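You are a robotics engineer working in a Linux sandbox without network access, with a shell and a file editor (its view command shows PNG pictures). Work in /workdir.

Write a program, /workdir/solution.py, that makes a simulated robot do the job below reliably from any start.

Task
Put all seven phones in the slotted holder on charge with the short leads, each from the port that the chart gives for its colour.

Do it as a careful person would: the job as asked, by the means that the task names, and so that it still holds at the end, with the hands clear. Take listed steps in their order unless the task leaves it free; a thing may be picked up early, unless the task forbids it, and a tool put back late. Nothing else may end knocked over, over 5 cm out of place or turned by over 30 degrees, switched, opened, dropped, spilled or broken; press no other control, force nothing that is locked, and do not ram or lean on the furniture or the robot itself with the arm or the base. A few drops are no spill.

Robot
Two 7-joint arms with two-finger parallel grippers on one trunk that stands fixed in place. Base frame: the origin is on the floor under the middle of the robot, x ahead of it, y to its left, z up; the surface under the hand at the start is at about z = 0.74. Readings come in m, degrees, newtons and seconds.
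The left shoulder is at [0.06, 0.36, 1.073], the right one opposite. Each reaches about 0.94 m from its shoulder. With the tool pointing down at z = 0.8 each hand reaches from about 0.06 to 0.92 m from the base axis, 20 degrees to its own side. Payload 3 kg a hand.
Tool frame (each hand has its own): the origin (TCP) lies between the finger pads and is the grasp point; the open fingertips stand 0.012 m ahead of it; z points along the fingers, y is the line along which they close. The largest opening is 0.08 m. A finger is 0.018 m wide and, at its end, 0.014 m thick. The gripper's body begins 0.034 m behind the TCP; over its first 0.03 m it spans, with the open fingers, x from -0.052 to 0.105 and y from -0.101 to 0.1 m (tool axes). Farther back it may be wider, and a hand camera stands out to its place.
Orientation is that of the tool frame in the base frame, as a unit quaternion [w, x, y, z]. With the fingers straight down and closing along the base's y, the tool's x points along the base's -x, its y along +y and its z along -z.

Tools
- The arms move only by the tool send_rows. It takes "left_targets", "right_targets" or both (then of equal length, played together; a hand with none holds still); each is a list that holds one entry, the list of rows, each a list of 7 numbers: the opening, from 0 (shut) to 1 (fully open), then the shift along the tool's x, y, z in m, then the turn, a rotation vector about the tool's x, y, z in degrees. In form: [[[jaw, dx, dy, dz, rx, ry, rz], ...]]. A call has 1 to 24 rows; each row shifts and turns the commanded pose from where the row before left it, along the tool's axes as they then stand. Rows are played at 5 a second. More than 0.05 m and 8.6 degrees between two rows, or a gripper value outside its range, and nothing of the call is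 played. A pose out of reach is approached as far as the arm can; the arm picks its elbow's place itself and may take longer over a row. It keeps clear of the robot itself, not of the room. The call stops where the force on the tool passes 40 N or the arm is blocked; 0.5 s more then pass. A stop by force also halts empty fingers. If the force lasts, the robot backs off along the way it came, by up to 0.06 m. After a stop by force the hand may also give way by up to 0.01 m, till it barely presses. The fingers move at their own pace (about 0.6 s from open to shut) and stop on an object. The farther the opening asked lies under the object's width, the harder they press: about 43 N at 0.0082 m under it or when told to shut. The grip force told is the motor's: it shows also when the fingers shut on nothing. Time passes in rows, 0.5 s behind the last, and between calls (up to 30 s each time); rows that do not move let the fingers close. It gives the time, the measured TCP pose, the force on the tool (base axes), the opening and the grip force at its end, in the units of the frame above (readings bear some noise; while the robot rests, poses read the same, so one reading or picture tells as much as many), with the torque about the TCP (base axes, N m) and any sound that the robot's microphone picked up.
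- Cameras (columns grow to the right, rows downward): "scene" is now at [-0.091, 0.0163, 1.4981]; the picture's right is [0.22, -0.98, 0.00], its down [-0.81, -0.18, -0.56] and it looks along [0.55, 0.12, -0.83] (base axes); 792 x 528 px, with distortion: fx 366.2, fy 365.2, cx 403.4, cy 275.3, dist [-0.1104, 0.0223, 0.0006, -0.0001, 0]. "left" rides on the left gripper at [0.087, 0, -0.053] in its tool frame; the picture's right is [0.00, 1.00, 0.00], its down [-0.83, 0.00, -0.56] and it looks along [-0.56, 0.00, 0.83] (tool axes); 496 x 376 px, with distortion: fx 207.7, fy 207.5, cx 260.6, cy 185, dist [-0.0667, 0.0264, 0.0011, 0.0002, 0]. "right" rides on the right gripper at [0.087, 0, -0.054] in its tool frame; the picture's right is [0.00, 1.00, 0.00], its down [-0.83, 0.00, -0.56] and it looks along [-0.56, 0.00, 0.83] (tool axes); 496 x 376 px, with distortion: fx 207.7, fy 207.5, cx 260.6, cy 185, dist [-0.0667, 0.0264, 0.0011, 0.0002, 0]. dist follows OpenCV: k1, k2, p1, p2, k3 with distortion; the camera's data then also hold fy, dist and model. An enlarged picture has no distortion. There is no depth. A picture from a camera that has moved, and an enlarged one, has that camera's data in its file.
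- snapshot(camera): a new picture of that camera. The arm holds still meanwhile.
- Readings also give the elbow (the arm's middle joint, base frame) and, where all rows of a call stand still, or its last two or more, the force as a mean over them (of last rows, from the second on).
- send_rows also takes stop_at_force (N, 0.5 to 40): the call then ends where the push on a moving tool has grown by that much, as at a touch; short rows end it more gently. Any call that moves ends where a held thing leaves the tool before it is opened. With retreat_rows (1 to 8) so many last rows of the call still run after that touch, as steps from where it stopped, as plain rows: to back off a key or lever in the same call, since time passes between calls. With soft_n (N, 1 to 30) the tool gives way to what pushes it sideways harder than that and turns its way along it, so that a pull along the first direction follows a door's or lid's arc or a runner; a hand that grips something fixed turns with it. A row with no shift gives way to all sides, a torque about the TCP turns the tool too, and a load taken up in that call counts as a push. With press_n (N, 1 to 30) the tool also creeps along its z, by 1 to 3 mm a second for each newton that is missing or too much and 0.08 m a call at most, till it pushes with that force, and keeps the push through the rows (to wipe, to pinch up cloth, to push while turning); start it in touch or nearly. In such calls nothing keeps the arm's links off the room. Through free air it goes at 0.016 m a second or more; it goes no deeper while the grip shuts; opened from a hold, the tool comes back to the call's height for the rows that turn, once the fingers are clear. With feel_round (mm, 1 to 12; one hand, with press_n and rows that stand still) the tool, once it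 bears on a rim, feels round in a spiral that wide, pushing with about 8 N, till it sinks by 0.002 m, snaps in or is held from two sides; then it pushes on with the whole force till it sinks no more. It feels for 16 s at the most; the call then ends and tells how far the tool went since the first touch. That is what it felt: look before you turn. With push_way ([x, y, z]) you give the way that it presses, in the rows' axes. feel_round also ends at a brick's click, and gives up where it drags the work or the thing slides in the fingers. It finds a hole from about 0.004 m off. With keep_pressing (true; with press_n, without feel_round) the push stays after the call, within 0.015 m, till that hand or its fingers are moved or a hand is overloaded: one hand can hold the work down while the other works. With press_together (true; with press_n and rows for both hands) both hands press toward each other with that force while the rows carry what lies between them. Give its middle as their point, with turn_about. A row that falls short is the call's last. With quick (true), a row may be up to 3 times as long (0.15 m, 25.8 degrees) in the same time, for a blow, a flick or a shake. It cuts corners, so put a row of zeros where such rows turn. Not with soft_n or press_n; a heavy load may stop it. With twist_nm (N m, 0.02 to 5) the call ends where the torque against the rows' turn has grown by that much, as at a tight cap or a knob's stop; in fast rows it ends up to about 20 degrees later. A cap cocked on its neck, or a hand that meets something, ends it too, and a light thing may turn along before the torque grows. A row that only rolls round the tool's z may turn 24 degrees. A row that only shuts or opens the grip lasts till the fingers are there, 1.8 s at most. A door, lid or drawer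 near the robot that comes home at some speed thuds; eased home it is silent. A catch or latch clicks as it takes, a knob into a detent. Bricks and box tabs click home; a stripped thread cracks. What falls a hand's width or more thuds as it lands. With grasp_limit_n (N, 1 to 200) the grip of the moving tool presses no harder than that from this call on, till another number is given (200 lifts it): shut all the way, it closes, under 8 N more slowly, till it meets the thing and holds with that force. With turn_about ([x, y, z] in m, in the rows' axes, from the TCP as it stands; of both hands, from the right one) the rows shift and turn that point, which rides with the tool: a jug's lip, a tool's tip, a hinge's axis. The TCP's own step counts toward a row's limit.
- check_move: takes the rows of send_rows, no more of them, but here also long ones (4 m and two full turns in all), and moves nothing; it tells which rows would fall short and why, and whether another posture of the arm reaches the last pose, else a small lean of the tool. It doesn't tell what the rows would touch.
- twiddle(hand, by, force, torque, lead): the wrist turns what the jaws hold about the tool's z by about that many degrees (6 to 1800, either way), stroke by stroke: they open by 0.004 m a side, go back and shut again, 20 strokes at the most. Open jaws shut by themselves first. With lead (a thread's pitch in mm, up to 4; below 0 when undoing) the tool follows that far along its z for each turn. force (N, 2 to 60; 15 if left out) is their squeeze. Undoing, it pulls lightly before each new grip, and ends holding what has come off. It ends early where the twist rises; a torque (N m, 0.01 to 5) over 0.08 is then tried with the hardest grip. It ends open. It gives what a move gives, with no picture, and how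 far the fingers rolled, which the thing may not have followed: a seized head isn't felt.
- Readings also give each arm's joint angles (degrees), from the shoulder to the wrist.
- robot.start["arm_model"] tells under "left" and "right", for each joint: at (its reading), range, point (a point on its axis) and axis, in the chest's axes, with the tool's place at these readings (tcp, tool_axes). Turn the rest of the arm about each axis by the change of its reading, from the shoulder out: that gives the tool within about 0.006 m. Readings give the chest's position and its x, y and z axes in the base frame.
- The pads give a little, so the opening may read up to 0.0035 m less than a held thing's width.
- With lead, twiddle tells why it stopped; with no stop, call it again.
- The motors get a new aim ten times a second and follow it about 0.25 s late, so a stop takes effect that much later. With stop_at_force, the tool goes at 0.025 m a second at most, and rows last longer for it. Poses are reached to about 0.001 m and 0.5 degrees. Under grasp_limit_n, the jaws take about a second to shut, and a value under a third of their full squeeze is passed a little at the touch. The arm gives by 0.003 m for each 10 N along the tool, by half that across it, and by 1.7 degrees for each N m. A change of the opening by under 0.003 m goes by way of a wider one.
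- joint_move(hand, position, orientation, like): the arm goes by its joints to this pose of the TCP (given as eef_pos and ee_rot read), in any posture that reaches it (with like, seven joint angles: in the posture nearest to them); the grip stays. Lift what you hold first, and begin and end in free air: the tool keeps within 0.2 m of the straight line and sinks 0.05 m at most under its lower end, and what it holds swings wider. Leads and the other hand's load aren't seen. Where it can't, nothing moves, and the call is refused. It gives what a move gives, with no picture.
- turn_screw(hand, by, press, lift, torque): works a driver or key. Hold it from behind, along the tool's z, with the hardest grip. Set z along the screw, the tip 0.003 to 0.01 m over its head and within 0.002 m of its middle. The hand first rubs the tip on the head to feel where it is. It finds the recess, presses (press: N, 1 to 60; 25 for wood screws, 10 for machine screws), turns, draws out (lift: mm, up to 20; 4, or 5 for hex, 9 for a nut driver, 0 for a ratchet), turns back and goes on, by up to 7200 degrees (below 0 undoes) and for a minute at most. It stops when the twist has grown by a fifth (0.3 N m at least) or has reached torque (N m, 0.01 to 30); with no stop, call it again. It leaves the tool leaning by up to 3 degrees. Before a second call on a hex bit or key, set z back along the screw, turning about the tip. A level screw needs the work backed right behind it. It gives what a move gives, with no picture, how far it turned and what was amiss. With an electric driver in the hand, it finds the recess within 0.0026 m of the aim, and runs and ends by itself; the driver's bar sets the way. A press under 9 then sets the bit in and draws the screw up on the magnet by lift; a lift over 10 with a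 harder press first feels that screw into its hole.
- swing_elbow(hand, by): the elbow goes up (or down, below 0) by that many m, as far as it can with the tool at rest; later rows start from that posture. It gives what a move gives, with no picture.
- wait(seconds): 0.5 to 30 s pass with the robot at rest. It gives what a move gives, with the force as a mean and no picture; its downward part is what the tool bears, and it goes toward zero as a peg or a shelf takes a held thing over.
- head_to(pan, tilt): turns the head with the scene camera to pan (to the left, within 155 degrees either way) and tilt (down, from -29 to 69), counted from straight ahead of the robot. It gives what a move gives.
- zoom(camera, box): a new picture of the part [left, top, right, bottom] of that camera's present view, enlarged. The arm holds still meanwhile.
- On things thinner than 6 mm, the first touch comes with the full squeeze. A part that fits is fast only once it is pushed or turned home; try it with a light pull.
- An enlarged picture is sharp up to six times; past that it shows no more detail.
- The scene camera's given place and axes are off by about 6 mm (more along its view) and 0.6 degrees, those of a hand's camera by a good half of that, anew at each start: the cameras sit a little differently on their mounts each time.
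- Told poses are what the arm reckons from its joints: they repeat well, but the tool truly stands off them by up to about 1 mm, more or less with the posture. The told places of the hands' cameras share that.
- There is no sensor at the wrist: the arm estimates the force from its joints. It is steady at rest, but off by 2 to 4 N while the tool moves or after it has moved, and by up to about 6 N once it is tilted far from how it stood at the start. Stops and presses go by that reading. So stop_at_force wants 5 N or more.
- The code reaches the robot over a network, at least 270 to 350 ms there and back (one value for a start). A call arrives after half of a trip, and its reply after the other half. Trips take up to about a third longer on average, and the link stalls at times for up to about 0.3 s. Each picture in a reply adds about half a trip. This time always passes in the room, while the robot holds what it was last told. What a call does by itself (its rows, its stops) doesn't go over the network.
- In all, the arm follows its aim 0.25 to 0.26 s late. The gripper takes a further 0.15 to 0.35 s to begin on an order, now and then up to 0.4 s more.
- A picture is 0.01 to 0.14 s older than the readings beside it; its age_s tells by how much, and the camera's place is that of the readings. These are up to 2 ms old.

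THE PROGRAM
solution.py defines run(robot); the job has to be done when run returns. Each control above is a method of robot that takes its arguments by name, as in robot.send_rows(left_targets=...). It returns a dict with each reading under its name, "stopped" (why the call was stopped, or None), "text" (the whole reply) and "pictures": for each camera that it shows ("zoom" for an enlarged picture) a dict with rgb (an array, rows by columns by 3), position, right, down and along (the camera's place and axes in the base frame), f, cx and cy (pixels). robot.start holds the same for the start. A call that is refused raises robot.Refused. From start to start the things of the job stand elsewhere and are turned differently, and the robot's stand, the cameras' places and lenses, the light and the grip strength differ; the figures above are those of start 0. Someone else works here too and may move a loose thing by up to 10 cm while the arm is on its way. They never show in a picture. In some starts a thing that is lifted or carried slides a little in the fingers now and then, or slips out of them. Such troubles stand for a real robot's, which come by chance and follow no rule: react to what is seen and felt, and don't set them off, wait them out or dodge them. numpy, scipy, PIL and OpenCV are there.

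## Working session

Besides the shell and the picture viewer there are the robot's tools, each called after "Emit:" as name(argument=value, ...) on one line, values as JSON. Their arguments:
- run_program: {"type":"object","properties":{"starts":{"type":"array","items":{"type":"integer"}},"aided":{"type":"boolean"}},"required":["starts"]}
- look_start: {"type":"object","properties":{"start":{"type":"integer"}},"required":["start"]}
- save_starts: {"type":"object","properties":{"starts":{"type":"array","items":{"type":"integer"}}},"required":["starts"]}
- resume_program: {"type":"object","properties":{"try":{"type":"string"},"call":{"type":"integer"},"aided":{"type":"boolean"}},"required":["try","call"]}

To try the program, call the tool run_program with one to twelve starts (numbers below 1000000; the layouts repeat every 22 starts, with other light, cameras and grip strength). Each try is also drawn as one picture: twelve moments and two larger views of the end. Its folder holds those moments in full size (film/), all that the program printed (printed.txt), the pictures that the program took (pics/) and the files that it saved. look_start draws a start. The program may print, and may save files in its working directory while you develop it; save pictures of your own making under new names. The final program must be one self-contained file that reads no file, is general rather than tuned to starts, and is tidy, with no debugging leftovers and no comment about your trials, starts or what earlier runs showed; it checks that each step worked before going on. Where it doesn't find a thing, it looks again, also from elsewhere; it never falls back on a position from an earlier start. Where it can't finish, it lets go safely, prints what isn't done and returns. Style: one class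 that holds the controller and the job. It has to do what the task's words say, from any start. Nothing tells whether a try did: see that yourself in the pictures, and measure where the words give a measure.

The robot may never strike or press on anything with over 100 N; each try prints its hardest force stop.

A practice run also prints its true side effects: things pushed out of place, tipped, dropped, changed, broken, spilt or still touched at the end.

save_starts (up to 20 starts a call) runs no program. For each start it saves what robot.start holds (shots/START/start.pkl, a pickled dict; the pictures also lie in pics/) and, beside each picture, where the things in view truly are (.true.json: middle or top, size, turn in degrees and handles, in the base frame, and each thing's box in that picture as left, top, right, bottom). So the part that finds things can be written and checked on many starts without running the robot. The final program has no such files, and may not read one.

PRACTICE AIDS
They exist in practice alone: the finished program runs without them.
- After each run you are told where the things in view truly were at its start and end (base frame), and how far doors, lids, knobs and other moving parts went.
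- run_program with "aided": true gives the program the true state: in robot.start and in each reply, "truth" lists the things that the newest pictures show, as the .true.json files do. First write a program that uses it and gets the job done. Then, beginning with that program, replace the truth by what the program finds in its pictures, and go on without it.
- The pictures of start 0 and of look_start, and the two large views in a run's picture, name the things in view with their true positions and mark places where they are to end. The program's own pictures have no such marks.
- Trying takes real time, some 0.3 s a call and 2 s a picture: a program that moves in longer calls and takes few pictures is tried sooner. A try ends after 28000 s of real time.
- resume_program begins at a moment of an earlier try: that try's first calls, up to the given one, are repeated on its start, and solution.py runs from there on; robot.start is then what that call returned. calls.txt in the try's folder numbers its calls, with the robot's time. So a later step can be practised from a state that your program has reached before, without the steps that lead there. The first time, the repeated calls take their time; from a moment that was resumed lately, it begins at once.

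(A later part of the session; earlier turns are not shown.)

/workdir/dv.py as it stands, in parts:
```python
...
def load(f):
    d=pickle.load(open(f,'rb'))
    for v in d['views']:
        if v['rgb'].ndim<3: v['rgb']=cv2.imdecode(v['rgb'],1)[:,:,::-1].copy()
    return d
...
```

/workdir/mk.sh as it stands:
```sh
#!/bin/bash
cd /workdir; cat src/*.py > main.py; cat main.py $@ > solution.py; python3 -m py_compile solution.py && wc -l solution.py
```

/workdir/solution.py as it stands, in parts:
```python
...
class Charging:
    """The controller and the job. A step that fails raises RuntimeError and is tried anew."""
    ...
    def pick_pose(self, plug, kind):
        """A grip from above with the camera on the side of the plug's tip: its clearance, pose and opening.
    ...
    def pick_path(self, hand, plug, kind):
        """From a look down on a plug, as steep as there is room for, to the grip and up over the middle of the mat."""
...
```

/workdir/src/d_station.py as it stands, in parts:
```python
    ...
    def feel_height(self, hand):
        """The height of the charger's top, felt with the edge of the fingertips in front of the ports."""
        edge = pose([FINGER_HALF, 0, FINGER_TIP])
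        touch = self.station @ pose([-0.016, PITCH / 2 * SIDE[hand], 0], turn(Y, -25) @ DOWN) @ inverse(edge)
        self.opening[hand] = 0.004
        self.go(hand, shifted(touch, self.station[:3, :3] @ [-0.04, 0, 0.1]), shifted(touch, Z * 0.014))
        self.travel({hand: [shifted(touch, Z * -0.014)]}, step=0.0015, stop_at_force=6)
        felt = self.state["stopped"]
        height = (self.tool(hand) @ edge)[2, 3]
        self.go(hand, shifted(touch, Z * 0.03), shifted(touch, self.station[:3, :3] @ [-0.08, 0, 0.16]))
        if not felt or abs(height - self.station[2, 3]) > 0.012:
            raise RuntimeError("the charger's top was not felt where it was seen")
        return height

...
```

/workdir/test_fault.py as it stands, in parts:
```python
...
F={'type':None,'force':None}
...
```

Emit:
run_program(starts=[0,1,2,4,6,7,8,10,13,15,18,19], aided=true)

```text
start 0: the program ran to its end; ended at 63 s after 33 calls; force stops 0; side effects: none; picture: runs/023_start0/film.png
truly, at the start (base frame, m): short lead middle [0.355, 0.024, 0.742]; wide plug middle [0.347, 0.21, 0.744], turned 91.0 degrees; slim plug middle [0.363, -0.16, 0.743], turned 94.0 degrees; short lead middle [0.384, 0.09, 0.742]; wide plug middle [0.393, 0.276, 0.744], turned 86.0 degrees; slim plug middle [0.376, -0.093, 0.743], turned 88.0 degrees; short lead middle [0.402, 0.028, 0.742]; wide plug middle [0.407, 0.214, 0.744], turned 87.0 degrees; slim plug middle [0.396, -0.156, 0.743], turned 89.0 degrees; short lead middle [0.433, 0.086, 0.742]; wide plug middle [0.433, 0.272, 0.744], turned 88.0 degrees; slim plug middle [0.433, -0.098, 0.743], turned 93.0 degrees; short lead middle [0.458, 0.042, 0.742]; wide plug middle [0.458, 0.228, 0.744], turned 88.0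 degrees; slim plug middle [0.458, -0.142, 0.743], turned 93.0 degrees; short lead middle [0.483, 0.086, 0.742]
truly, at the end (base frame, m): short lead middle [0.355, 0.024, 0.742]; wide plug middle [0.347, 0.21, 0.744], turned 91.0 degrees; slim plug middle [0.363, -0.16, 0.743], turned 94.0 degrees; short lead middle [0.384, 0.09, 0.742]; wide plug middle [0.393, 0.276, 0.744], turned 86.0 degrees; slim plug middle [0.376, -0.093, 0.743], turned 88.0 degrees; short lead middle [0.402, 0.028, 0.742]; wide plug middle [0.407, 0.214, 0.744], turned 87.0 degrees; slim plug middle [0.396, -0.156, 0.743], turned 89.0 degrees; short lead middle [0.433, 0.086, 0.742]; wide plug middle [0.433, 0.272, 0.744], turned 88.0 degrees; slim plug middle [0.433, -0.098, 0.743], turned 93.0 degrees; short lead middle [0.458, 0.042, 0.742]; wide plug middle [0.458, 0.228, 0.744], turned 88.0 degrees; slim plug middle [0.458, -0.142, 0.743], turned 93.0 degrees; short lead middle [0.483, 0.086, 0.742]
EXC ValueError('operands could not be broadcast together with shapes (7,) (9,) ')
real time 118

start 1: the program ran to its end; ended at 63 s after 33 calls; force stops 0; side effects: none; picture: runs/023_start1/film.png
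truly, at the start (base frame, m): short lead middle [0.346, 0.062, 0.743]; wide plug middle [0.349, 0.242, 0.744], turned 116.0 degrees; slim plug middle [0.376, -0.117, 0.743], turned -14.0 degrees; short lead middle [0.382, 0.148, 0.743]; wide plug middle [0.371, 0.333, 0.744], turned 99.0 degrees; slim plug middle [0.387, -0.035, 0.743], turned 88.0 degrees; short lead middle [0.366, 0.083, 0.744]; wide plug middle [0.342, 0.256, 0.752], turned 149.0 degrees; slim plug middle [0.336, -0.096, 0.743], turned 50.0 degrees; short lead middle [0.42, 0.138, 0.742]; wide plug middle [0.409, 0.324, 0.744], turned 94.0 degrees; slim plug middle [0.431, -0.045, 0.743], turned 125.0 degrees; short lead middle [0.458, 0.092, 0.742]; wide plug middle [0.458, 0.278, 0.744], turned 88.0 degrees; slim plug middle [0.458, -0.092, 0.743], turned 93.0 degrees; short lead middle [0.501, 0.148, 0.742]
truly, at the end (base frame, m): short lead middle [0.346, 0.062, 0.743]; wide plug middle [0.349, 0.242, 0.744], turned 116.0 degrees; slim plug middle [0.376, -0.117, 0.743], turned -14.0 degrees; short lead middle [0.382, 0.148, 0.743]; wide plug middle [0.371, 0.333, 0.744], turned 99.0 degrees; slim plug middle [0.387, -0.035, 0.743], turned 88.0 degrees; short lead middle [0.366, 0.083, 0.744]; wide plug middle [0.342, 0.256, 0.752], turned 149.0 degrees; slim plug middle [0.336, -0.096, 0.743], turned 50.0 degrees; short lead middle [0.42, 0.138, 0.742]; wide plug middle [0.409, 0.324, 0.744], turned 94.0 degrees; slim plug middle [0.431, -0.045, 0.743], turned 125.0 degrees; short lead middle [0.458, 0.092, 0.742]; wide plug middle [0.458, 0.278, 0.744], turned 88.0 degrees; slim plug middle [0.458, -0.092, 0.743], turned 93.0 degrees; short lead middle [0.501, 0.148, 0.742]
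EXC ValueError('operands could not be broadcast together with shapes (7,) (9,) ')
real time 128

start 2: the program ran to its end; ended at 63 s after 33 calls; force stops 0; side effects: none; picture: runs/023_start2/film.png
truly, at the start (base frame, m): short lead middle [0.353, -0.129, 0.742]; wide plug middle [0.349, 0.057, 0.744], turned 89.0 degrees; slim plug middle [0.357, -0.312, 0.743], turned 92.0 degrees; short lead middle [0.367, -0.068, 0.742]; wide plug middle [0.359, 0.117, 0.744], turned 91.0 degrees; slim plug middle [0.375, -0.252, 0.743], turned 94.0 degrees; short lead middle [0.408, -0.108, 0.742]; wide plug middle [0.408, 0.078, 0.744], turned 88.0 degrees; slim plug middle [0.408, -0.292, 0.743], turned 93.0 degrees; short lead middle [0.433, -0.064, 0.742]; wide plug middle [0.433, 0.122, 0.744], turned 88.0 degrees; slim plug middle [0.433, -0.248, 0.743], turned 93.0 degrees; short lead middle [0.461, -0.123, 0.742]; wide plug middle [0.459, 0.063, 0.744], turned 89.0 degrees; slim plug middle [0.464, -0.306, 0.743], turned 92.0 degrees; short lead middle [0.48, -0.057, 0.742]
truly, at the end (base frame, m): short lead middle [0.353, -0.129, 0.742]; wide plug middle [0.349, 0.057, 0.744], turned 89.0 degrees; slim plug middle [0.357, -0.312, 0.743], turned 92.0 degrees; short lead middle [0.367, -0.068, 0.742]; wide plug middle [0.359, 0.117, 0.744], turned 91.0 degrees; slim plug middle [0.375, -0.252, 0.743], turned 94.0 degrees; short lead middle [0.408, -0.108, 0.742]; wide plug middle [0.408, 0.078, 0.744], turned 88.0 degrees; slim plug middle [0.408, -0.292, 0.743], turned 93.0 degrees; short lead middle [0.433, -0.064, 0.742]; wide plug middle [0.433, 0.122, 0.744], turned 88.0 degrees; slim plug middle [0.433, -0.248,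 0.743], turned 93.0 degrees; short lead middle [0.461, -0.123, 0.742]; wide plug middle [0.459, 0.063, 0.744], turned 89.0 degrees; slim plug middle [0.464, -0.306, 0.743], turned 92.0 degrees; short lead middle [0.48, -0.057, 0.742]
EXC ValueError('operands could not be broadcast together with shapes (7,) (9,) ')
real time 144

start 4: the program ran to its end; ended at 62 s after 33 calls; force stops 0; side effects: none; picture: runs/023_start4/film.png
truly, at the start (base frame, m): short lead middle [0.345, 0.073, 0.742]; wide plug middle [0.344, 0.259, 0.744], turned 89.0 degrees; slim plug middle [0.346, -0.111, 0.743], turned 91.0 degrees; short lead middle [0.383, 0.086, 0.742]; wide plug middle [0.383, 0.272, 0.744], turned 88.0 degrees; slim plug middle [0.383, -0.098, 0.743], turned 93.0 degrees; short lead middle [0.408, 0.042, 0.742]; wide plug middle [0.408, 0.228, 0.744], turned 88.0 degrees; slim plug middle [0.408, -0.142, 0.743], turned 93.0 degrees; short lead middle [0.444, 0.1, 0.742]; wide plug middle [0.446, 0.285, 0.744], turned 88.0 degrees; slim plug middle [0.442, -0.084, 0.743], turned 116.0 degrees; short lead middle [0.463, 0.015, 0.742]; wide plug middle [0.457, 0.2, 0.744], turned 94.0 degrees; slim plug middle [0.474, -0.169, 0.743], turned 92.0 degrees; short lead middle [0.483, 0.086, 0.742]
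truly, at the end (base frame, m): short lead middle [0.345, 0.073, 0.742]; wide plug middle [0.344, 0.259, 0.744], turned 89.0 degrees; slim plug middle [0.346, -0.111, 0.743], turned 91.0 degrees; short lead middle [0.383, 0.086, 0.742]; wide plug middle [0.383, 0.272, 0.744], turned 88.0 degrees; slim plug middle [0.383, -0.098, 0.743], turned 93.0 degrees; short lead middle [0.408, 0.042, 0.742]; wide plug middle [0.408, 0.228, 0.744], turned 88.0 degrees; slim plug middle [0.408, -0.142, 0.743], turned 93.0 degrees; short lead middle [0.444, 0.1, 0.742]; wide plug middle [0.446, 0.285, 0.744], turned 88.0 degrees; slim plug middle [0.442, -0.084, 0.743], turned 116.0 degrees; short lead middle [0.463, 0.015, 0.742]; wide plug middle [0.457, 0.2, 0.744], turned 94.0 degrees; slim plug middle [0.474, -0.169, 0.743], turned 92.0 degrees; short lead middle [0.483, 0.086, 0.742]
EXC ValueError('operands could not be broadcast together with shapes (7,) (9,) ')
real time 137

start 6: the program ran to its end; ended at 56 s after 31 calls; force stops 0; side effects: none; picture: runs/023_start6/film.png
truly, at the start (base frame, m): short lead middle [0.449, -0.002, 0.742]; wide plug middle [0.455, 0.184, 0.744], turned 86.0 degrees; slim plug middle [0.443, -0.186, 0.743], turned 89.0 degrees; short lead middle [0.483, -0.014, 0.742]; wide plug middle [0.483, 0.172, 0.744], turned 88.0 degrees; slim plug middle [0.483, -0.198, 0.743], turned 93.0 degrees; short lead middle [0.497, -0.065, 0.742]; wide plug middle [0.495, 0.121, 0.744], turned 89.0 degrees; slim plug middle [0.499, -0.248, 0.743], turned 92.0 degrees; short lead middle [0.533, -0.014, 0.742]; wide plug middle [0.533, 0.172, 0.744], turned 88.0 degrees; slim plug middle [0.533, -0.198, 0.743],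 turned 93.0 degrees; short lead middle [0.549, -0.078, 0.742]; wide plug middle [0.548, 0.108, 0.744], turned 88.0 degrees; slim plug middle [0.55, -0.262, 0.743], turned 91.0 degrees; short lead middle [0.574, -0.001, 0.742]
truly, at the end (base frame, m): short lead middle [0.449, -0.002, 0.742]; wide plug middle [0.455, 0.184, 0.744], turned 86.0 degrees; slim plug middle [0.443, -0.186, 0.743], turned 89.0 degrees; short lead middle [0.483, -0.014, 0.742]; wide plug middle [0.483, 0.172, 0.744], turned 88.0 degrees; slim plug middle [0.483, -0.198, 0.743], turned 93.0 degrees; short lead middle [0.497, -0.065, 0.742]; wide plug middle [0.495, 0.121, 0.744], turned 89.0 degrees; slim plug middle [0.499, -0.248, 0.743], turned 92.0 degrees; short lead middle [0.533, -0.014, 0.742]; wide plug middle [0.533, 0.172, 0.744], turned 88.0 degrees; slim plug middle [0.533, -0.198, 0.743], turned 93.0 degrees; short lead middle [0.549, -0.078, 0.742]; wide plug middle [0.548, 0.108, 0.744], turned 88.0 degrees; slim plug middle [0.55, -0.262, 0.743], turned 91.0 degrees; short lead middle [0.574, -0.001, 0.742]
EXC ValueError('operands could not be broadcast together with shapes (7,) (9,) ')
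real time 109

start 7: the program ran to its end; ended at 60 s after 34 calls; force stops 0; side effects: none; picture: runs/023_start7/film.png
truly, at the start (base frame, m): short lead middle [0.344, 0.039, 0.742]; wide plug middle [0.354, 0.225, 0.744], turned 85.0 degrees; slim plug middle [0.334, -0.144, 0.743], turned 88.0 degrees; short lead middle [0.383, 0.086, 0.742]; wide plug middle [0.383, 0.272, 0.744], turned 88.0 degrees; slim plug middle [0.383, -0.098, 0.743], turned 93.0 degrees; short lead middle [0.407, 0.022, 0.742]; wide plug middle [0.406, 0.208, 0.744], turned 88.0 degrees; slim plug middle [0.408, -0.162, 0.743], turned 91.0 degrees; short lead middle [0.425, 0.088, 0.742]; wide plug middle [0.422, 0.274, 0.744], turned 89.0 degrees; slim plug middle [0.427, -0.096, 0.743], turned 92.0 degrees; short lead middle [0.456, 0.039, 0.742]; wide plug middle [0.454, 0.225, 0.744], turned 89.0 degrees; slim plug middle [0.458, -0.145, 0.743], turned 92.0 degrees; short lead middle [0.483, 0.086, 0.742]
truly, at the end (base frame, m): short lead middle [0.344, 0.039, 0.742]; wide plug middle [0.354, 0.225, 0.744], turned 85.0 degrees; slim plug middle [0.334, -0.144, 0.743], turned 88.0 degrees; short lead middle [0.383, 0.086, 0.742]; wide plug middle [0.383, 0.272, 0.744], turned 88.0 degrees; slim plug middle [0.383, -0.098, 0.743], turned 93.0 degrees; short lead middle [0.407, 0.022, 0.742]; wide plug middle [0.406, 0.208, 0.744], turned 88.0 degrees; slim plug middle [0.408, -0.162, 0.743], turned 91.0 degrees; short lead middle [0.425, 0.088, 0.742]; wide plug middle [0.422, 0.274, 0.744], turned 89.0 degrees; slim plug middle [0.427, -0.096, 0.743], turned 92.0 degrees; short lead middle [0.456, 0.039, 0.742]; wide plug middle [0.454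, 0.225, 0.744], turned 89.0 degrees; slim plug middle [0.458, -0.145, 0.743], turned 92.0 degrees; short lead middle [0.483, 0.086, 0.742]
EXC ValueError('operands could not be broadcast together with shapes (7,) (9,) ')
real time 117

start 8: the program ran to its end; ended at 61 s after 34 calls; force stops 1, the hardest at 40 N; side effects: none; picture: runs/023_start8/film.png
truly, at the start (base frame, m): short lead middle [0.358, 0.022, 0.742]; wide plug middle [0.359, 0.208, 0.744], turned 88.0 degrees; slim plug middle [0.358, -0.161, 0.743], turned 91.0 degrees; short lead middle [0.383, 0.086, 0.742]; wide plug middle [0.383, 0.272, 0.744], turned 88.0 degrees; slim plug middle [0.383, -0.098, 0.743], turned 93.0 degrees; short lead middle [0.397, 0.021, 0.742]; wide plug middle [0.406, 0.207, 0.744], turned 85.0 degrees; slim plug middle [0.388, -0.163, 0.743], turned 88.0 degrees; short lead middle [0.433, 0.086, 0.742]; wide plug middle [0.433, 0.272, 0.744], turned 88.0 degrees; slim plug middle [0.433, -0.098, 0.743], turned 93.0 degrees; short lead middle [0.46, 0.021, 0.742]; wide plug middle [0.455, 0.207, 0.744], turned 90.0 degrees; slim plug middle [0.465, -0.163, 0.743], turned 93.0 degrees; short lead middle [0.471, 0.079, 0.742]
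truly, at the end (base frame, m): short lead middle [0.358, 0.022, 0.742]; wide plug middle [0.359, 0.208, 0.744], turned 88.0 degrees; slim plug middle [0.358, -0.161, 0.743], turned 91.0 degrees; short lead middle [0.383, 0.086, 0.742]; wide plug middle [0.383, 0.272, 0.744], turned 88.0 degrees; slim plug middle [0.383, -0.098, 0.743], turned 93.0 degrees; short lead middle [0.397, 0.021, 0.742]; wide plug middle [0.406, 0.207, 0.744], turned 85.0 degrees; slim plug middle [0.388, -0.163, 0.743], turned 88.0 degrees; short lead middle [0.433, 0.086, 0.742]; wide plug middle [0.433, 0.272, 0.744], turned 88.0 degrees; slim plug middle [0.433, -0.098, 0.743], turned 93.0 degrees; short lead middle [0.46, 0.021, 0.742]; wide plug middle [0.455, 0.207, 0.744], turned 90.0 degrees; slim plug middle [0.465, -0.163, 0.743], turned 93.0 degrees; short lead middle [0.471, 0.079, 0.742]
EXC ValueError('operands could not be broadcast together with shapes (7,) (9,) ')
real time 120

start 10: the program ran to its end; ended at 60 s after 31 calls; force stops 0; side effects: none; picture: runs/023_start10/film.png
truly, at the start (base frame, m): short lead middle [0.491, -0.055, 0.742]; wide plug middle [0.486, 0.131, 0.744], turned 90.0 degrees; slim plug middle [0.495, -0.238, 0.743], turned 92.0 degrees; short lead middle [0.527, -0.004, 0.742]; wide plug middle [0.521, 0.182, 0.744], turned 90.0 degrees; slim plug middle [0.533, -0.187, 0.743], turned 93.0 degrees; short lead middle [0.564, -0.066, 0.742]; wide plug middle [0.555, 0.119, 0.744], turned 91.0 degrees; slim plug middle [0.574, -0.25, 0.743], turned 94.0 degrees; short lead middle [0.574, -0.009, 0.742]; wide plug middle [0.564, 0.177, 0.744], turned 91.0 degrees; slim plug middle [0.584, -0.193, 0.743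], turned 94.0 degrees; short lead middle [0.608, -0.058, 0.742]; wide plug middle [0.608, 0.128, 0.744], turned 88.0 degrees; slim plug middle [0.608, -0.242, 0.743], turned 93.0 degrees; short lead middle [0.633, -0.014, 0.742]
truly, at the end (base frame, m): short lead middle [0.491, -0.055, 0.742]; wide plug middle [0.486, 0.131, 0.744], turned 90.0 degrees; slim plug middle [0.495, -0.238, 0.743], turned 92.0 degrees; short lead middle [0.527, -0.004, 0.742]; wide plug middle [0.521, 0.182, 0.744], turned 90.0 degrees; slim plug middle [0.533, -0.187, 0.743], turned 93.0 degrees; short lead middle [0.564, -0.066, 0.742]; wide plug middle [0.555, 0.119, 0.744], turned 91.0 degrees; slim plug middle [0.574, -0.25, 0.743], turned 94.0 degrees; short lead middle [0.574, -0.009, 0.742]; wide plug middle [0.564, 0.177, 0.744], turned 91.0 degrees; slim plug middle [0.584, -0.193, 0.743], turned 94.0 degrees; short lead middle [0.608, -0.058, 0.742]; wide plug middle [0.608, 0.128, 0.744], turned 88.0 degrees; slim plug middle [0.608, -0.242, 0.743], turned 93.0 degrees; short lead middle [0.633, -0.014, 0.742]
EXC ValueError('operands could not be broadcast together with shapes (7,) (9,) ')
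real time 140

start 13: the program ran to its end; ended at 62 s after 31 calls; force stops 0; side effects: none; picture: runs/023_start13/film.png
truly, at the start (base frame, m): short lead middle [0.486, 0.063, 0.742]; wide plug middle [0.486, 0.248, 0.744], turned 88.0 degrees; slim plug middle [0.486, -0.121, 0.743], turned 91.0 degrees; short lead middle [0.52, 0.074, 0.742]; wide plug middle [0.519, 0.26, 0.744], turned 89.0 degrees; slim plug middle [0.521, -0.11, 0.743], turned 91.0 degrees; short lead middle [0.556, 0.031, 0.742]; wide plug middle [0.558, 0.217, 0.744], turned 88.0 degrees; slim plug middle [0.554, -0.153, 0.743], turned 91.0 degrees; short lead middle [0.582, 0.1, 0.742]; wide plug middle [0.578, 0.285, 0.744], turned 90.0 degrees; slim plug middle [0.586, -0.084, 0.743], turned 92.0 degrees; short lead middle [0.606, 0.036, 0.742]; wide plug middle [0.598, 0.222, 0.744], turned 91.0 degrees; slim plug middle [0.615, -0.147, 0.743], turned 94.0 degrees; short lead middle [0.633, 0.086, 0.742]
truly, at the end (base frame, m): short lead middle [0.486, 0.063, 0.742]; wide plug middle [0.486, 0.248, 0.744], turned 88.0 degrees; slim plug middle [0.486, -0.121, 0.743], turned 91.0 degrees; short lead middle [0.52, 0.074, 0.742]; wide plug middle [0.519, 0.26, 0.744], turned 89.0 degrees; slim plug middle [0.521, -0.11, 0.743], turned 91.0 degrees; short lead middle [0.556, 0.031, 0.742]; wide plug middle [0.558, 0.217, 0.744], turned 88.0 degrees; slim plug middle [0.554, -0.153, 0.743], turned 91.0 degrees; short lead middle [0.582, 0.1, 0.742]; wide plug middle [0.578, 0.285, 0.744], turned 90.0 degrees; slim plug middle [0.586, -0.084, 0.743], turned 92.0 degrees; short lead middle [0.606, 0.036, 0.742]; wide plug middle [0.598, 0.222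, 0.744], turned 91.0 degrees; slim plug middle [0.615, -0.147, 0.743], turned 94.0 degrees; short lead middle [0.633, 0.086, 0.742]
EXC ValueError('operands could not be broadcast together with shapes (7,) (9,) ')
real time 127

start 15: the program ran to its end; ended at 61 s after 33 calls; force stops 0; side effects: none; picture: runs/023_start15/film.png
truly, at the start (base frame, m): short lead middle [0.341, 0.074, 0.742]; wide plug middle [0.339, 0.26, 0.744], turned 89.0 degrees; slim plug middle [0.344, -0.11, 0.743], turned 92.0 degrees; short lead middle [0.372, 0.126, 0.742]; wide plug middle [0.373, 0.312, 0.744], turned 88.0 degrees; slim plug middle [0.371, -0.057, 0.743], turned 91.0 degrees; short lead middle [0.405, 0.102, 0.742]; wide plug middle [0.404, 0.288, 0.744], turned 88.0 degrees; slim plug middle [0.406, -0.082, 0.743], turned 91.0 degrees; short lead middle [0.433, 0.136, 0.742]; wide plug middle [0.433, 0.322, 0.744], turned 88.0 degrees; slim plug middle [0.433, -0.048, 0.743], turned 93.0 degrees; short lead middle [0.459, 0.087, 0.742]; wide plug middle [0.453, 0.273, 0.744], turned 90.0 degrees; slim plug middle [0.464, -0.097, 0.743], turned 93.0 degrees; short lead middle [0.483, 0.136, 0.742]
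truly, at the end (base frame, m): short lead middle [0.341, 0.074, 0.742]; wide plug middle [0.339, 0.26, 0.744], turned 89.0 degrees; slim plug middle [0.344, -0.11, 0.743], turned 92.0 degrees; short lead middle [0.372, 0.126, 0.742]; wide plug middle [0.373, 0.312, 0.744], turned 88.0 degrees; slim plug middle [0.371, -0.057, 0.743], turned 91.0 degrees; short lead middle [0.405, 0.102, 0.742]; wide plug middle [0.404, 0.288, 0.744], turned 88.0 degrees; slim plug middle [0.406, -0.082, 0.743], turned 91.0 degrees; short lead middle [0.433, 0.136, 0.742]; wide plug middle [0.433, 0.322, 0.744], turned 88.0 degrees; slim plug middle [0.433, -0.048, 0.743], turned 93.0 degrees; short lead middle [0.459, 0.087, 0.742]; wide plug middle [0.453, 0.273, 0.744], turned 90.0 degrees; slim plug middle [0.464, -0.097, 0.743], turned 93.0 degrees; short lead middle [0.483, 0.136, 0.742]
EXC ValueError('operands could not be broadcast together with shapes (7,) (9,) ')
real time 137

start 18: the program ran to its end; ended at 59 s after 31 calls; force stops 0; side effects: none; picture: runs/023_start18/film.png
truly, at the start (base frame, m): short lead middle [0.459, 0.01, 0.742]; wide plug middle [0.45, 0.196, 0.744], turned 91.0 degrees; slim plug middle [0.468, -0.173, 0.743], turned 94.0 degrees; short lead middle [0.484, 0.098, 0.742]; wide plug middle [0.492, 0.284, 0.744], turned 86.0 degrees; slim plug middle [0.476, -0.085, 0.743], turned 89.0 degrees; short lead middle [0.508, 0.042, 0.742]; wide plug middle [0.508, 0.228, 0.744], turned 88.0 degrees; slim plug middle [0.508, -0.142, 0.743], turned 93.0 degrees; short lead middle [0.533, 0.086, 0.742]; wide plug middle [0.533, 0.272, 0.744], turned 88.0 degrees; slim plug middle [0.533, -0.098, 0.743], turned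 93.0 degrees; short lead middle [0.547, 0.016, 0.742]; wide plug middle [0.549, 0.202, 0.744], turned 88.0 degrees; slim plug middle [0.545, -0.168, 0.743], turned 90.0 degrees; short lead middle [0.609, 0.092, 0.742]
truly, at the end (base frame, m): short lead middle [0.459, 0.01, 0.742]; wide plug middle [0.45, 0.196, 0.744], turned 91.0 degrees; slim plug middle [0.468, -0.173, 0.743], turned 94.0 degrees; short lead middle [0.484, 0.098, 0.742]; wide plug middle [0.492, 0.284, 0.744], turned 86.0 degrees; slim plug middle [0.476, -0.085, 0.743], turned 89.0 degrees; short lead middle [0.508, 0.042, 0.742]; wide plug middle [0.508, 0.228, 0.744], turned 88.0 degrees; slim plug middle [0.508, -0.142, 0.743], turned 93.0 degrees; short lead middle [0.533, 0.086, 0.742]; wide plug middle [0.533, 0.272, 0.744], turned 88.0 degrees; slim plug middle [0.533, -0.098, 0.743], turned 93.0 degrees; short lead middle [0.547, 0.016, 0.742]; wide plug middle [0.549, 0.202, 0.744], turned 88.0 degrees; slim plug middle [0.545, -0.168, 0.743], turned 90.0 degrees; short lead middle [0.609, 0.092, 0.742]
EXC ValueError('operands could not be broadcast together with shapes (7,) (9,) ')
real time 126

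start 19: the program ran to its end; ended at 57 s after 31 calls; force stops 0; side effects: none; picture: runs/023_start19/film.png
truly, at the start (base frame, m): short lead middle [0.464, 0.032, 0.742]; wide plug middle [0.461, 0.218, 0.744], turned 89.0 degrees; slim plug middle [0.468, -0.151, 0.743], turned 92.0 degrees; short lead middle [0.483, 0.086, 0.742]; wide plug middle [0.483, 0.272, 0.744], turned 88.0 degrees; slim plug middle [0.483, -0.098, 0.743], turned 93.0 degrees; short lead middle [0.509, 0.027, 0.742]; wide plug middle [0.498, 0.213, 0.744], turned 92.0 degrees; slim plug middle [0.52, -0.157, 0.743], turned 94.0 degrees; short lead middle [0.533, 0.086, 0.742]; wide plug middle [0.533, 0.272, 0.744], turned 88.0 degrees; slim plug middle [0.533, -0.098, 0.743], turned 93.0 degrees; short lead middle [0.552, 0.02, 0.742]; wide plug middle [0.555, 0.206, 0.744], turned 87.0 degrees; slim plug middle [0.549, -0.163, 0.743], turned 90.0 degrees; short lead middle [0.625, 0.095, 0.743]
truly, at the end (base frame, m): short lead middle [0.464, 0.032, 0.742]; wide plug middle [0.461, 0.218, 0.744], turned 89.0 degrees; slim plug middle [0.468, -0.151, 0.743], turned 92.0 degrees; short lead middle [0.483, 0.086, 0.742]; wide plug middle [0.483, 0.272, 0.744], turned 88.0 degrees; slim plug middle [0.483, -0.098, 0.743], turned 93.0 degrees; short lead middle [0.509, 0.027, 0.742]; wide plug middle [0.498, 0.213, 0.744], turned 92.0 degrees; slim plug middle [0.52, -0.157, 0.743], turned 94.0 degrees; short lead middle [0.533, 0.086, 0.742]; wide plug middle [0.533, 0.272, 0.744], turned 88.0 degrees; slim plug middle [0.533, -0.098, 0.743], turned 93.0 degrees; short lead middle [0.552, 0.02, 0.742]; wide plug middle [0.555, 0.206, 0.744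], turned 87.0 degrees; slim plug middle [0.549, -0.163, 0.743], turned 90.0 degrees; short lead middle [0.625, 0.095, 0.743]
EXC ValueError('operands could not be broadcast together with shapes (7,) (9,) ')
real time 128
```

```bash
cd /workdir; tail -12 runs/023_start8/log.txt | cut -c1-200; cat runs/023_start8/moves.txt | cut -c1-260; echo; grep -h "force on the tool changed" runs/02[23]_start*/moves.txt | awk '$2<60' | cut -c1-130 | head -50
```

```text
               ~~~~~~~~~~~~~~^^^^^^^^^^^^^^^^
  File "solution.py", line 849, in clearance
    points = carry(inverse(self.station) @ tool, hand_points(round(opening, 3)))
                                                 ~~~~~~~~~~~^^^^^^^^^^^^^^^^^^^
  File "solution.py", line 547, in hand_points
    points += [middle + point for point in itertools.product(*lines)]
                                           ~~~~~~~~~~~~~~~~~^^^^^^^^
  File "solution.py", line 1718, in product
    def product(_,*a,**k): return [F['force']] if a and a[0]==range(-32,33,8) else real(*a,**k)
                                                        ^^^^^^^^^^^^^^^^^^^^^
ValueError: operands could not be broadcast together with shapes (7,) (9,) 

1 1.8 joint l n0 p[0.45, 0.45, 1.08] q[-1, -27, -11, 144, -6, 62, -8] F[1.3, -3.0, -2.0] w0.0801  
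2 3.8 joint r n0 p[0.45, -0.451, 1.08] q[-1, -27, -11, 144, -6, 62, -8] F[1.4, 1.8, -1.1] w0.0801  
5 7.2 joint l n0 p[0.538, 0.069, 0.971] q[21, 7, 11, 128, -9, 39, 39] F[-0.4, -0.8, -0.1] w0.0801  
6 8.2 send_ l n1 p[0.538, 0.071, 0.971] q[21, 6, 11, 128, -9, 39, 39] F[-0.7, -0.5, 0.3] w0.0801  
9 11.3 send_ l n6 p[0.566, 0.102, 0.977] q[14, 10, 13, 121, -1, 49, -13] F[-0.4, -1.5, 0.0] w0.0801  (9 40) 
11 14.4 send_ l n9 p[0.548, 0.045, 0.972] q[26, 11, 9, 120, -11, 47, 66] F[0.3, -1.6, -1.3] w0.0801  (9 45) 
13 18.0 send_ l n7 p[0.554, 0.085, 0.833] q[30, 24, -6, 130, -67, 9, 91] F[0.7, -1.1, -1.0] w0.0040  (16 9) 
14 21.9 send_ l n19 p[0.554, 0.085, 0.817] q[34, 27, -10, 128, -69, 7, 94] F[-0.7, -1.6, -0.8] w0.0040 stopped in row 15 (left hand): the force on the tool changed by as much as was asked; the commanded pose now l (0 6) 
15 23.7 send_ l n5 p[0.475, 0.084, 0.979] q[30, -6, 3, 147, -37, 23, 67] F[0.5, -1.5, -1.4] w0.0040  (9 10) 
16 26.1 joint l n0 p[0.462, 0.317, 1.03] q[17, -29, -11, 157, -11, 39, 14] F[0.9, -1.6, -1.0] w0.0040  
17 28.0 joint l n0 p[0.45, 0.55, 1.08] q[-6, -21, -18, 139, -7, 62, -20] F[1.3, -2.8, -0.2] w0.0040  
18 29.9 joint r n0 p[0.496, -0.192, 1.026] q[17, -12, 4, 140, -1, 49, 22] F[-0.8, 0.2, -3.1] w0.0801  
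19 32.0 joint r n0 p[0.54, 0.066, 0.972] q[29, 20, 14, 109, -14, 47, 52] F[0.8, 1.3, -1.0] w0.0801  
20 33.0 send_ r n1 p[0.54, 0.066, 0.973] q[29, 20, 14, 109, -14, 47, 52] F[1.6, 2.9, -1.7] w0.0801  
22 35.5 send_ r n6 p[0.57, 0.035, 0.979] q[18, 23, 21, 103, -8, 55, 2] F[1.1, 1.3, -0.6] w0.0801  (9 47) 
24 38.7 send_ r n9 p[0.55, 0.091, 0.973] q[35, 25, 10, 99, -12, 55, 75] F[-0.6, 1.1, -1.9] w0.0801  (8 53) 
26 42.5 send_ r n7 p[0.555, 0.047, 0.831] q[41, 32, -3, 116, -50, 18, 84] F[1.2, 1.6, -1.5] w0.0040  (11 18) 
27 45.8 send_ r n19 p[0.554, 0.047, 0.816] q[42, 34, -4, 115, -51, 17, 86] F[-0.4, 0.3, -1.7] w0.0040 stopped in row 13 (right hand): the force on the tool passed its limit at 40 N (the readings are from after th (0 16) 
28 47.6 send_ r n5 p[0.475, 0.046, 0.976] q[41, 7, 5, 130, -38, 31, 76] F[1.2, 0.8, -3.4] w0.0040  (6 20) 
29 49.6 joint r n0 p[0.462, -0.152, 1.028] q[28, -18, 0, 148, -9, 39, 35] F[0.2, 0.0, -0.6] w0.0040  
30 51.4 joint r n0 p[0.45, -0.351, 1.08] q[6, -29, -4, 146, -2, 62, 3] F[0.8, -0.5, 0.2] w0.0040  

15 25.0 send_ l n19 p[0.556, -0.014, 0.817] q[41, 32, -6, 119, -53, 14, 87] F[-0.3, 1.6, 2.4] w0.0036 stopped in row 18 (left hand
27 48.0 send_ r n19 p[0.554, -0.053, 0.817] q[37, 28, -9, 126, -64, 9, 92] F[0.0, -2.0, 1.6] w0.0040 stopped in row 12 (right hand
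14 22.1 send_ l n19 p[0.556, 0.084, 0.817] q[34, 27, -9, 128, -68, 7, 93] F[-0.4, 0.2, -0.5] w0.0053 stopped in row 13 (left hand)
27 46.3 send_ r n19 p[0.556, 0.045, 0.817] q[44, 34, -6, 115, -49, 17, 85] F[0.3, -0.9, -0.7] w0.0046 stopped in row 14 (right han
14 24.0 send_ l n19 p[0.554, 0.132, 0.818] q[27, 25, -9, 131, -79, 5, 98] F[-0.1, 0.6, 1.2] w0.0040 stopped in row 16 (left hand):
26 49.7 send_ r n19 p[0.554, 0.096, 0.816] q[45, 38, -2, 108, -45, 22, 84] F[-2.6, -2.6, 3.1] w0.0040 stopped in row 14 (right han
14 21.5 send_ l n19 p[0.555, 0.084, 0.817] q[34, 27, -10, 128, -69, 7, 94] F[1.7, 0.8, 0.7] w0.0030 stopped in row 10 (left hand):
26 45.0 send_ r n19 p[0.555, 0.045, 0.817] q[42, 34, -4, 115, -50, 17, 85] F[0.8, -0.5, 0.4] w0.0040 stopped in row 13 (right hand
14 19.9 send_ l n19 p[0.555, 0.081, 0.817] q[34, 27, -10, 128, -68, 7, 93] F[0.0, -1.0, 1.6] w0.0041 stopped in row 11 (left hand)
26 42.2 send_ r n19 p[0.555, 0.045, 0.817] q[42, 34, -4, 115, -51, 17, 86] F[-0.8, 0.0, -0.6] w0.0037 stopped in row 13 (right han
14 21.1 send_ l n19 p[0.656, 0.084, 0.817] q[33, 36, -11, 115, -35, 8, 60] F[0.0, 0.6, 1.6] w0.0045 stopped in row 13 (left hand):
25 44.3 send_ r n19 p[0.655, 0.047, 0.817] q[39, 44, -6, 99, -33, 20, 65] F[-0.2, 0.8, 0.7] w0.0045 stopped in row 14 (right hand)
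14 22.3 send_ l n19 p[0.654, 0.085, 0.817] q[32, 36, -10, 116, -36, 8, 61] F[0.2, -1.9, 0.9] w0.0031 stopped in row 11 (left hand)
25 45.3 send_ r n19 p[0.654, 0.046, 0.817] q[40, 44, -6, 100, -32, 19, 64] F[0.7, 0.7, 2.4] w0.0047 stopped in row 12 (right hand)
14 22.3 send_ l n19 p[0.554, -0.068, 0.816] q[44, 36, -4, 112, -48, 19, 86] F[-0.6, -0.1, -0.3] w0.0035 stopped in row 11 (left ha
26 43.5 send_ r n19 p[0.556, -0.104, 0.817] q[32, 26, -11, 130, -71, 6, 94] F[0.7, 1.3, 1.1] w0.0035 stopped in row 12 (right hand
14 22.9 send_ l n19 p[0.654, -0.016, 0.817] q[39, 42, -8, 104, -32, 16, 64] F[0.6, -0.1, -0.2] w0.0046 stopped in row 18 (left han
25 44.9 send_ r n19 p[0.655, -0.055, 0.817] q[34, 37, -9, 112, -36, 10, 62] F[-0.6, -1.0, 1.7] w0.0034 stopped in row 13 (right ha
14 23.1 send_ l n19 p[0.703, 0.035, 0.816] q[32, 44, -7, 101, -27, 15, 53] F[-0.3, -2.3, 1.7] w0.0040 stopped in row 12 (left hand
25 44.5 send_ r n19 p[0.704, -0.003, 0.817] q[34, 46, -6, 96, -26, 18, 54] F[0.9, -0.3, 1.6] w0.0038 stopped in row 13 (right hand
14 21.8 send_ l n19 p[0.555, 0.084, 0.817] q[34, 27, -9, 128, -69, 7, 94] F[0.4, -0.7, -1.7] w0.0040 stopped in row 16 (left hand)
27 48.5 send_ r n19 p[0.554, 0.046, 0.816] q[42, 34, -4, 115, -51, 17, 86] F[-0.5, 1.1, -3.4] w0.0035 stopped in row 14 (right han
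14 23.2 send_ l n19 p[0.653, -0.017, 0.817] q[38, 42, -7, 104, -33, 16, 64] F[-4.1, 0.2, 1.7] w0.0030 stopped in row 15 (left hand
25 46.8 send_ r n19 p[0.655, -0.054, 0.817] q[34, 37, -9, 112, -35, 10, 62] F[0.8, 0.6, 1.8] w0.0035 stopped in row 12 (right hand
14 23.4 send_ l n19 p[0.557, 0.086, 0.817] q[34, 27, -10, 128, -68, 7, 93] F[-0.1, -2.0, -0.8] w0.0049 stopped in row 13 (left han
26 47.6 send_ r n19 p[0.556, 0.047, 0.817] q[44, 34, -6, 115, -49, 17, 85] F[0.2, 1.4, -1.0] w0.0049 stopped in row 13 (right hand
14 21.8 send_ l n19 p[0.554, 0.135, 0.817] q[28, 25, -10, 131, -78, 4, 98] F[-0.2, -1.2, 0.8] w0.0050 stopped in row 11 (left hand
26 45.9 send_ r n19 p[0.554, 0.096, 0.817] q[45, 38, -3, 108, -45, 21, 84] F[2.1, -0.6, 1.0] w0.0038 stopped in row 14 (right hand
14 21.7 send_ l n19 p[0.706, -0.015, 0.818] q[34, 47, -5, 93, -28, 20, 56] F[-0.2, 1.3, 2.1] w0.0046 stopped in row 14 (left hand)
25 45.0 send_ r n19 p[0.704, -0.053, 0.817] q[31, 43, -7, 103, -26, 14, 51] F[-1.4, -0.4, 0.1] w0.0040 stopped in row 14 (right ha
14 22.6 send_ l n19 p[0.705, 0.084, 0.817] q[29, 41, -8, 106, -26, 12, 49] F[-1.1, -3.2, 1.0] w0.0032 stopped in row 14 (left hand
25 46.6 send_ r n19 p[0.706, 0.046, 0.817] q[36, 50, -4, 88, -27, 23, 57] F[-3.6, -0.4, 4.8] w0.0038 stopped in row 14 (right hand
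14 22.4 send_ l n19 p[0.555, 0.132, 0.818] q[26, 25, -7, 130, -80, 5, 99] F[-1.5, 1.5, 2.3] w0.0036 stopped in row 17 (left hand):
26 45.5 send_ r n19 p[0.555, 0.096, 0.816] q[45, 38, -3, 108, -45, 22, 84] F[0.5, -0.6, 1.3] w0.0040 stopped in row 14 (right hand
14 22.6 send_ l n19 p[0.656, 0.083, 0.817] q[33, 36, -11, 116, -34, 8, 59] F[-2.0, 0.6, 4.1] w0.0045 stopped in row 13 (left hand)
25 44.4 send_ r n19 p[0.656, 0.046, 0.817] q[39, 44, -5, 99, -33, 20, 65] F[-0.9, 1.0, 0.8] w0.0045 stopped in row 14 (right hand)
14 21.0 send_ l n19 p[0.655, 0.085, 0.817] q[32, 36, -10, 116, -36, 8, 61] F[0.5, -1.6, 1.8] w0.0031 stopped in row 12 (left hand)
25 42.8 send_ r n19 p[0.655, 0.046, 0.817] q[39, 44, -5, 99, -33, 20, 65] F[-0.5, -1.5, 1.9] w0.0047 stopped in row 13 (right hand
14 23.9 send_ l n19 p[0.554, -0.064, 0.817] q[43, 35, -3, 113, -49, 19, 86] F[-0.1, -0.1, 0.0] w0.0031 stopped in row 15 (left han
26 47.4 send_ r n19 p[0.554, -0.104, 0.817] q[31, 26, -9, 130, -73, 6, 96] F[1.8, 1.3, 3.4] w0.0048 stopped in row 12 (right hand)
14 23.0 send_ l n19 p[0.556, 0.084, 0.817] q[32, 27, -8, 128, -68, 7, 92] F[0.9, 0.9, -0.1] w0.0040 stopped in row 11 (left hand):
26 46.6 send_ r n19 p[0.557, 0.046, 0.817] q[42, 34, -4, 115, -50, 17, 86] F[-2.5, -1.5, -0.3] w0.0035 stopped in row 13 (right ha
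14 21.3 send_ l n19 p[0.655, -0.015, 0.817] q[38, 42, -7, 104, -34, 16, 64] F[1.2, 1.9, 2.1] w0.0040 stopped in row 11 (left hand)
25 42.3 send_ r n19 p[0.656, -0.053, 0.817] q[35, 38, -10, 112, -35, 10, 62] F[-0.9, -2.4, 3.6] w0.0040 stopped in row 13 (right h
14 21.5 send_ l n19 p[0.555, 0.083, 0.817] q[32, 27, -7, 128, -70, 7, 94] F[-1.3, -0.8, 1.2] w0.0036 stopped in row 14 (left hand)
27 45.7 send_ r n19 p[0.555, 0.047, 0.818] q[42, 34, -4, 115, -50, 17, 86] F[1.2, -0.8, 0.4] w0.0041 stopped in row 13 (right hand
14 21.9 send_ l n19 p[0.554, 0.085, 0.817] q[34, 27, -10, 128, -69, 7, 94] F[-0.7, -1.6, -0.8] w0.0040 stopped in row 15 (left han
```

```bash
cd /workdir; sed -i 's/if a and a\[0\]==range(-32,33,8)/if a and isinstance(a[0],range) and a[0]==range(-32,33,8)/' test_fault.py; sed -i 's/step=0.0015, stop_at_force=6/step=0.0012, stop_at_force=6/' src/d_station.py; ./mk.sh dev.py test_fault.py
# offline smoke test of the harness and the new pick code
mkdir -p /tmp/sm && cd /tmp/sm && cp /workdir/solution.py sol.py && python3 - <<'E'
import sys,pickle,glob,numpy as np
sys.path.insert(0,'/tmp/sm')
import sol
class R: start=pickle.load(open('/workdir/shots/0/start.pkl','rb'))
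d=pickle.load(open(glob.glob('/workdir/runs/022_start18/k056*')[0],'rb'))
c=sol.Charging(R); c.station=d['station']; c.sockets=d['sockets']
for force in (None,(32,-35),(-24,14)):
  sol.F['force']=force
  for s,k,p in d['rest'][0][:2]:
    r,g,o=c.pick_pose(p,k); path=c.pick_path('left',p,k); print(force,k,round(r,4),round(o,4),np.degrees(np.arcsin(-g[2,0])).round(),np.degrees(np.arcsin(g[:3,1]@p[:3,2])).round())
E
```

```text
1739 solution.py
None wide -0.0034 0.0362 14.0 32.0
None slim 0.0151 0.0237 -0.0 -16.0
(32, -35) wide -0.0034 0.0362 14.0 32.0
(32, -35) slim 0.0151 0.0237 -0.0 -16.0
(-24, 14) wide -0.0034 0.0362 14.0 32.0
(-24, 14) slim 0.0151 0.0237 -0.0 -16.0
```

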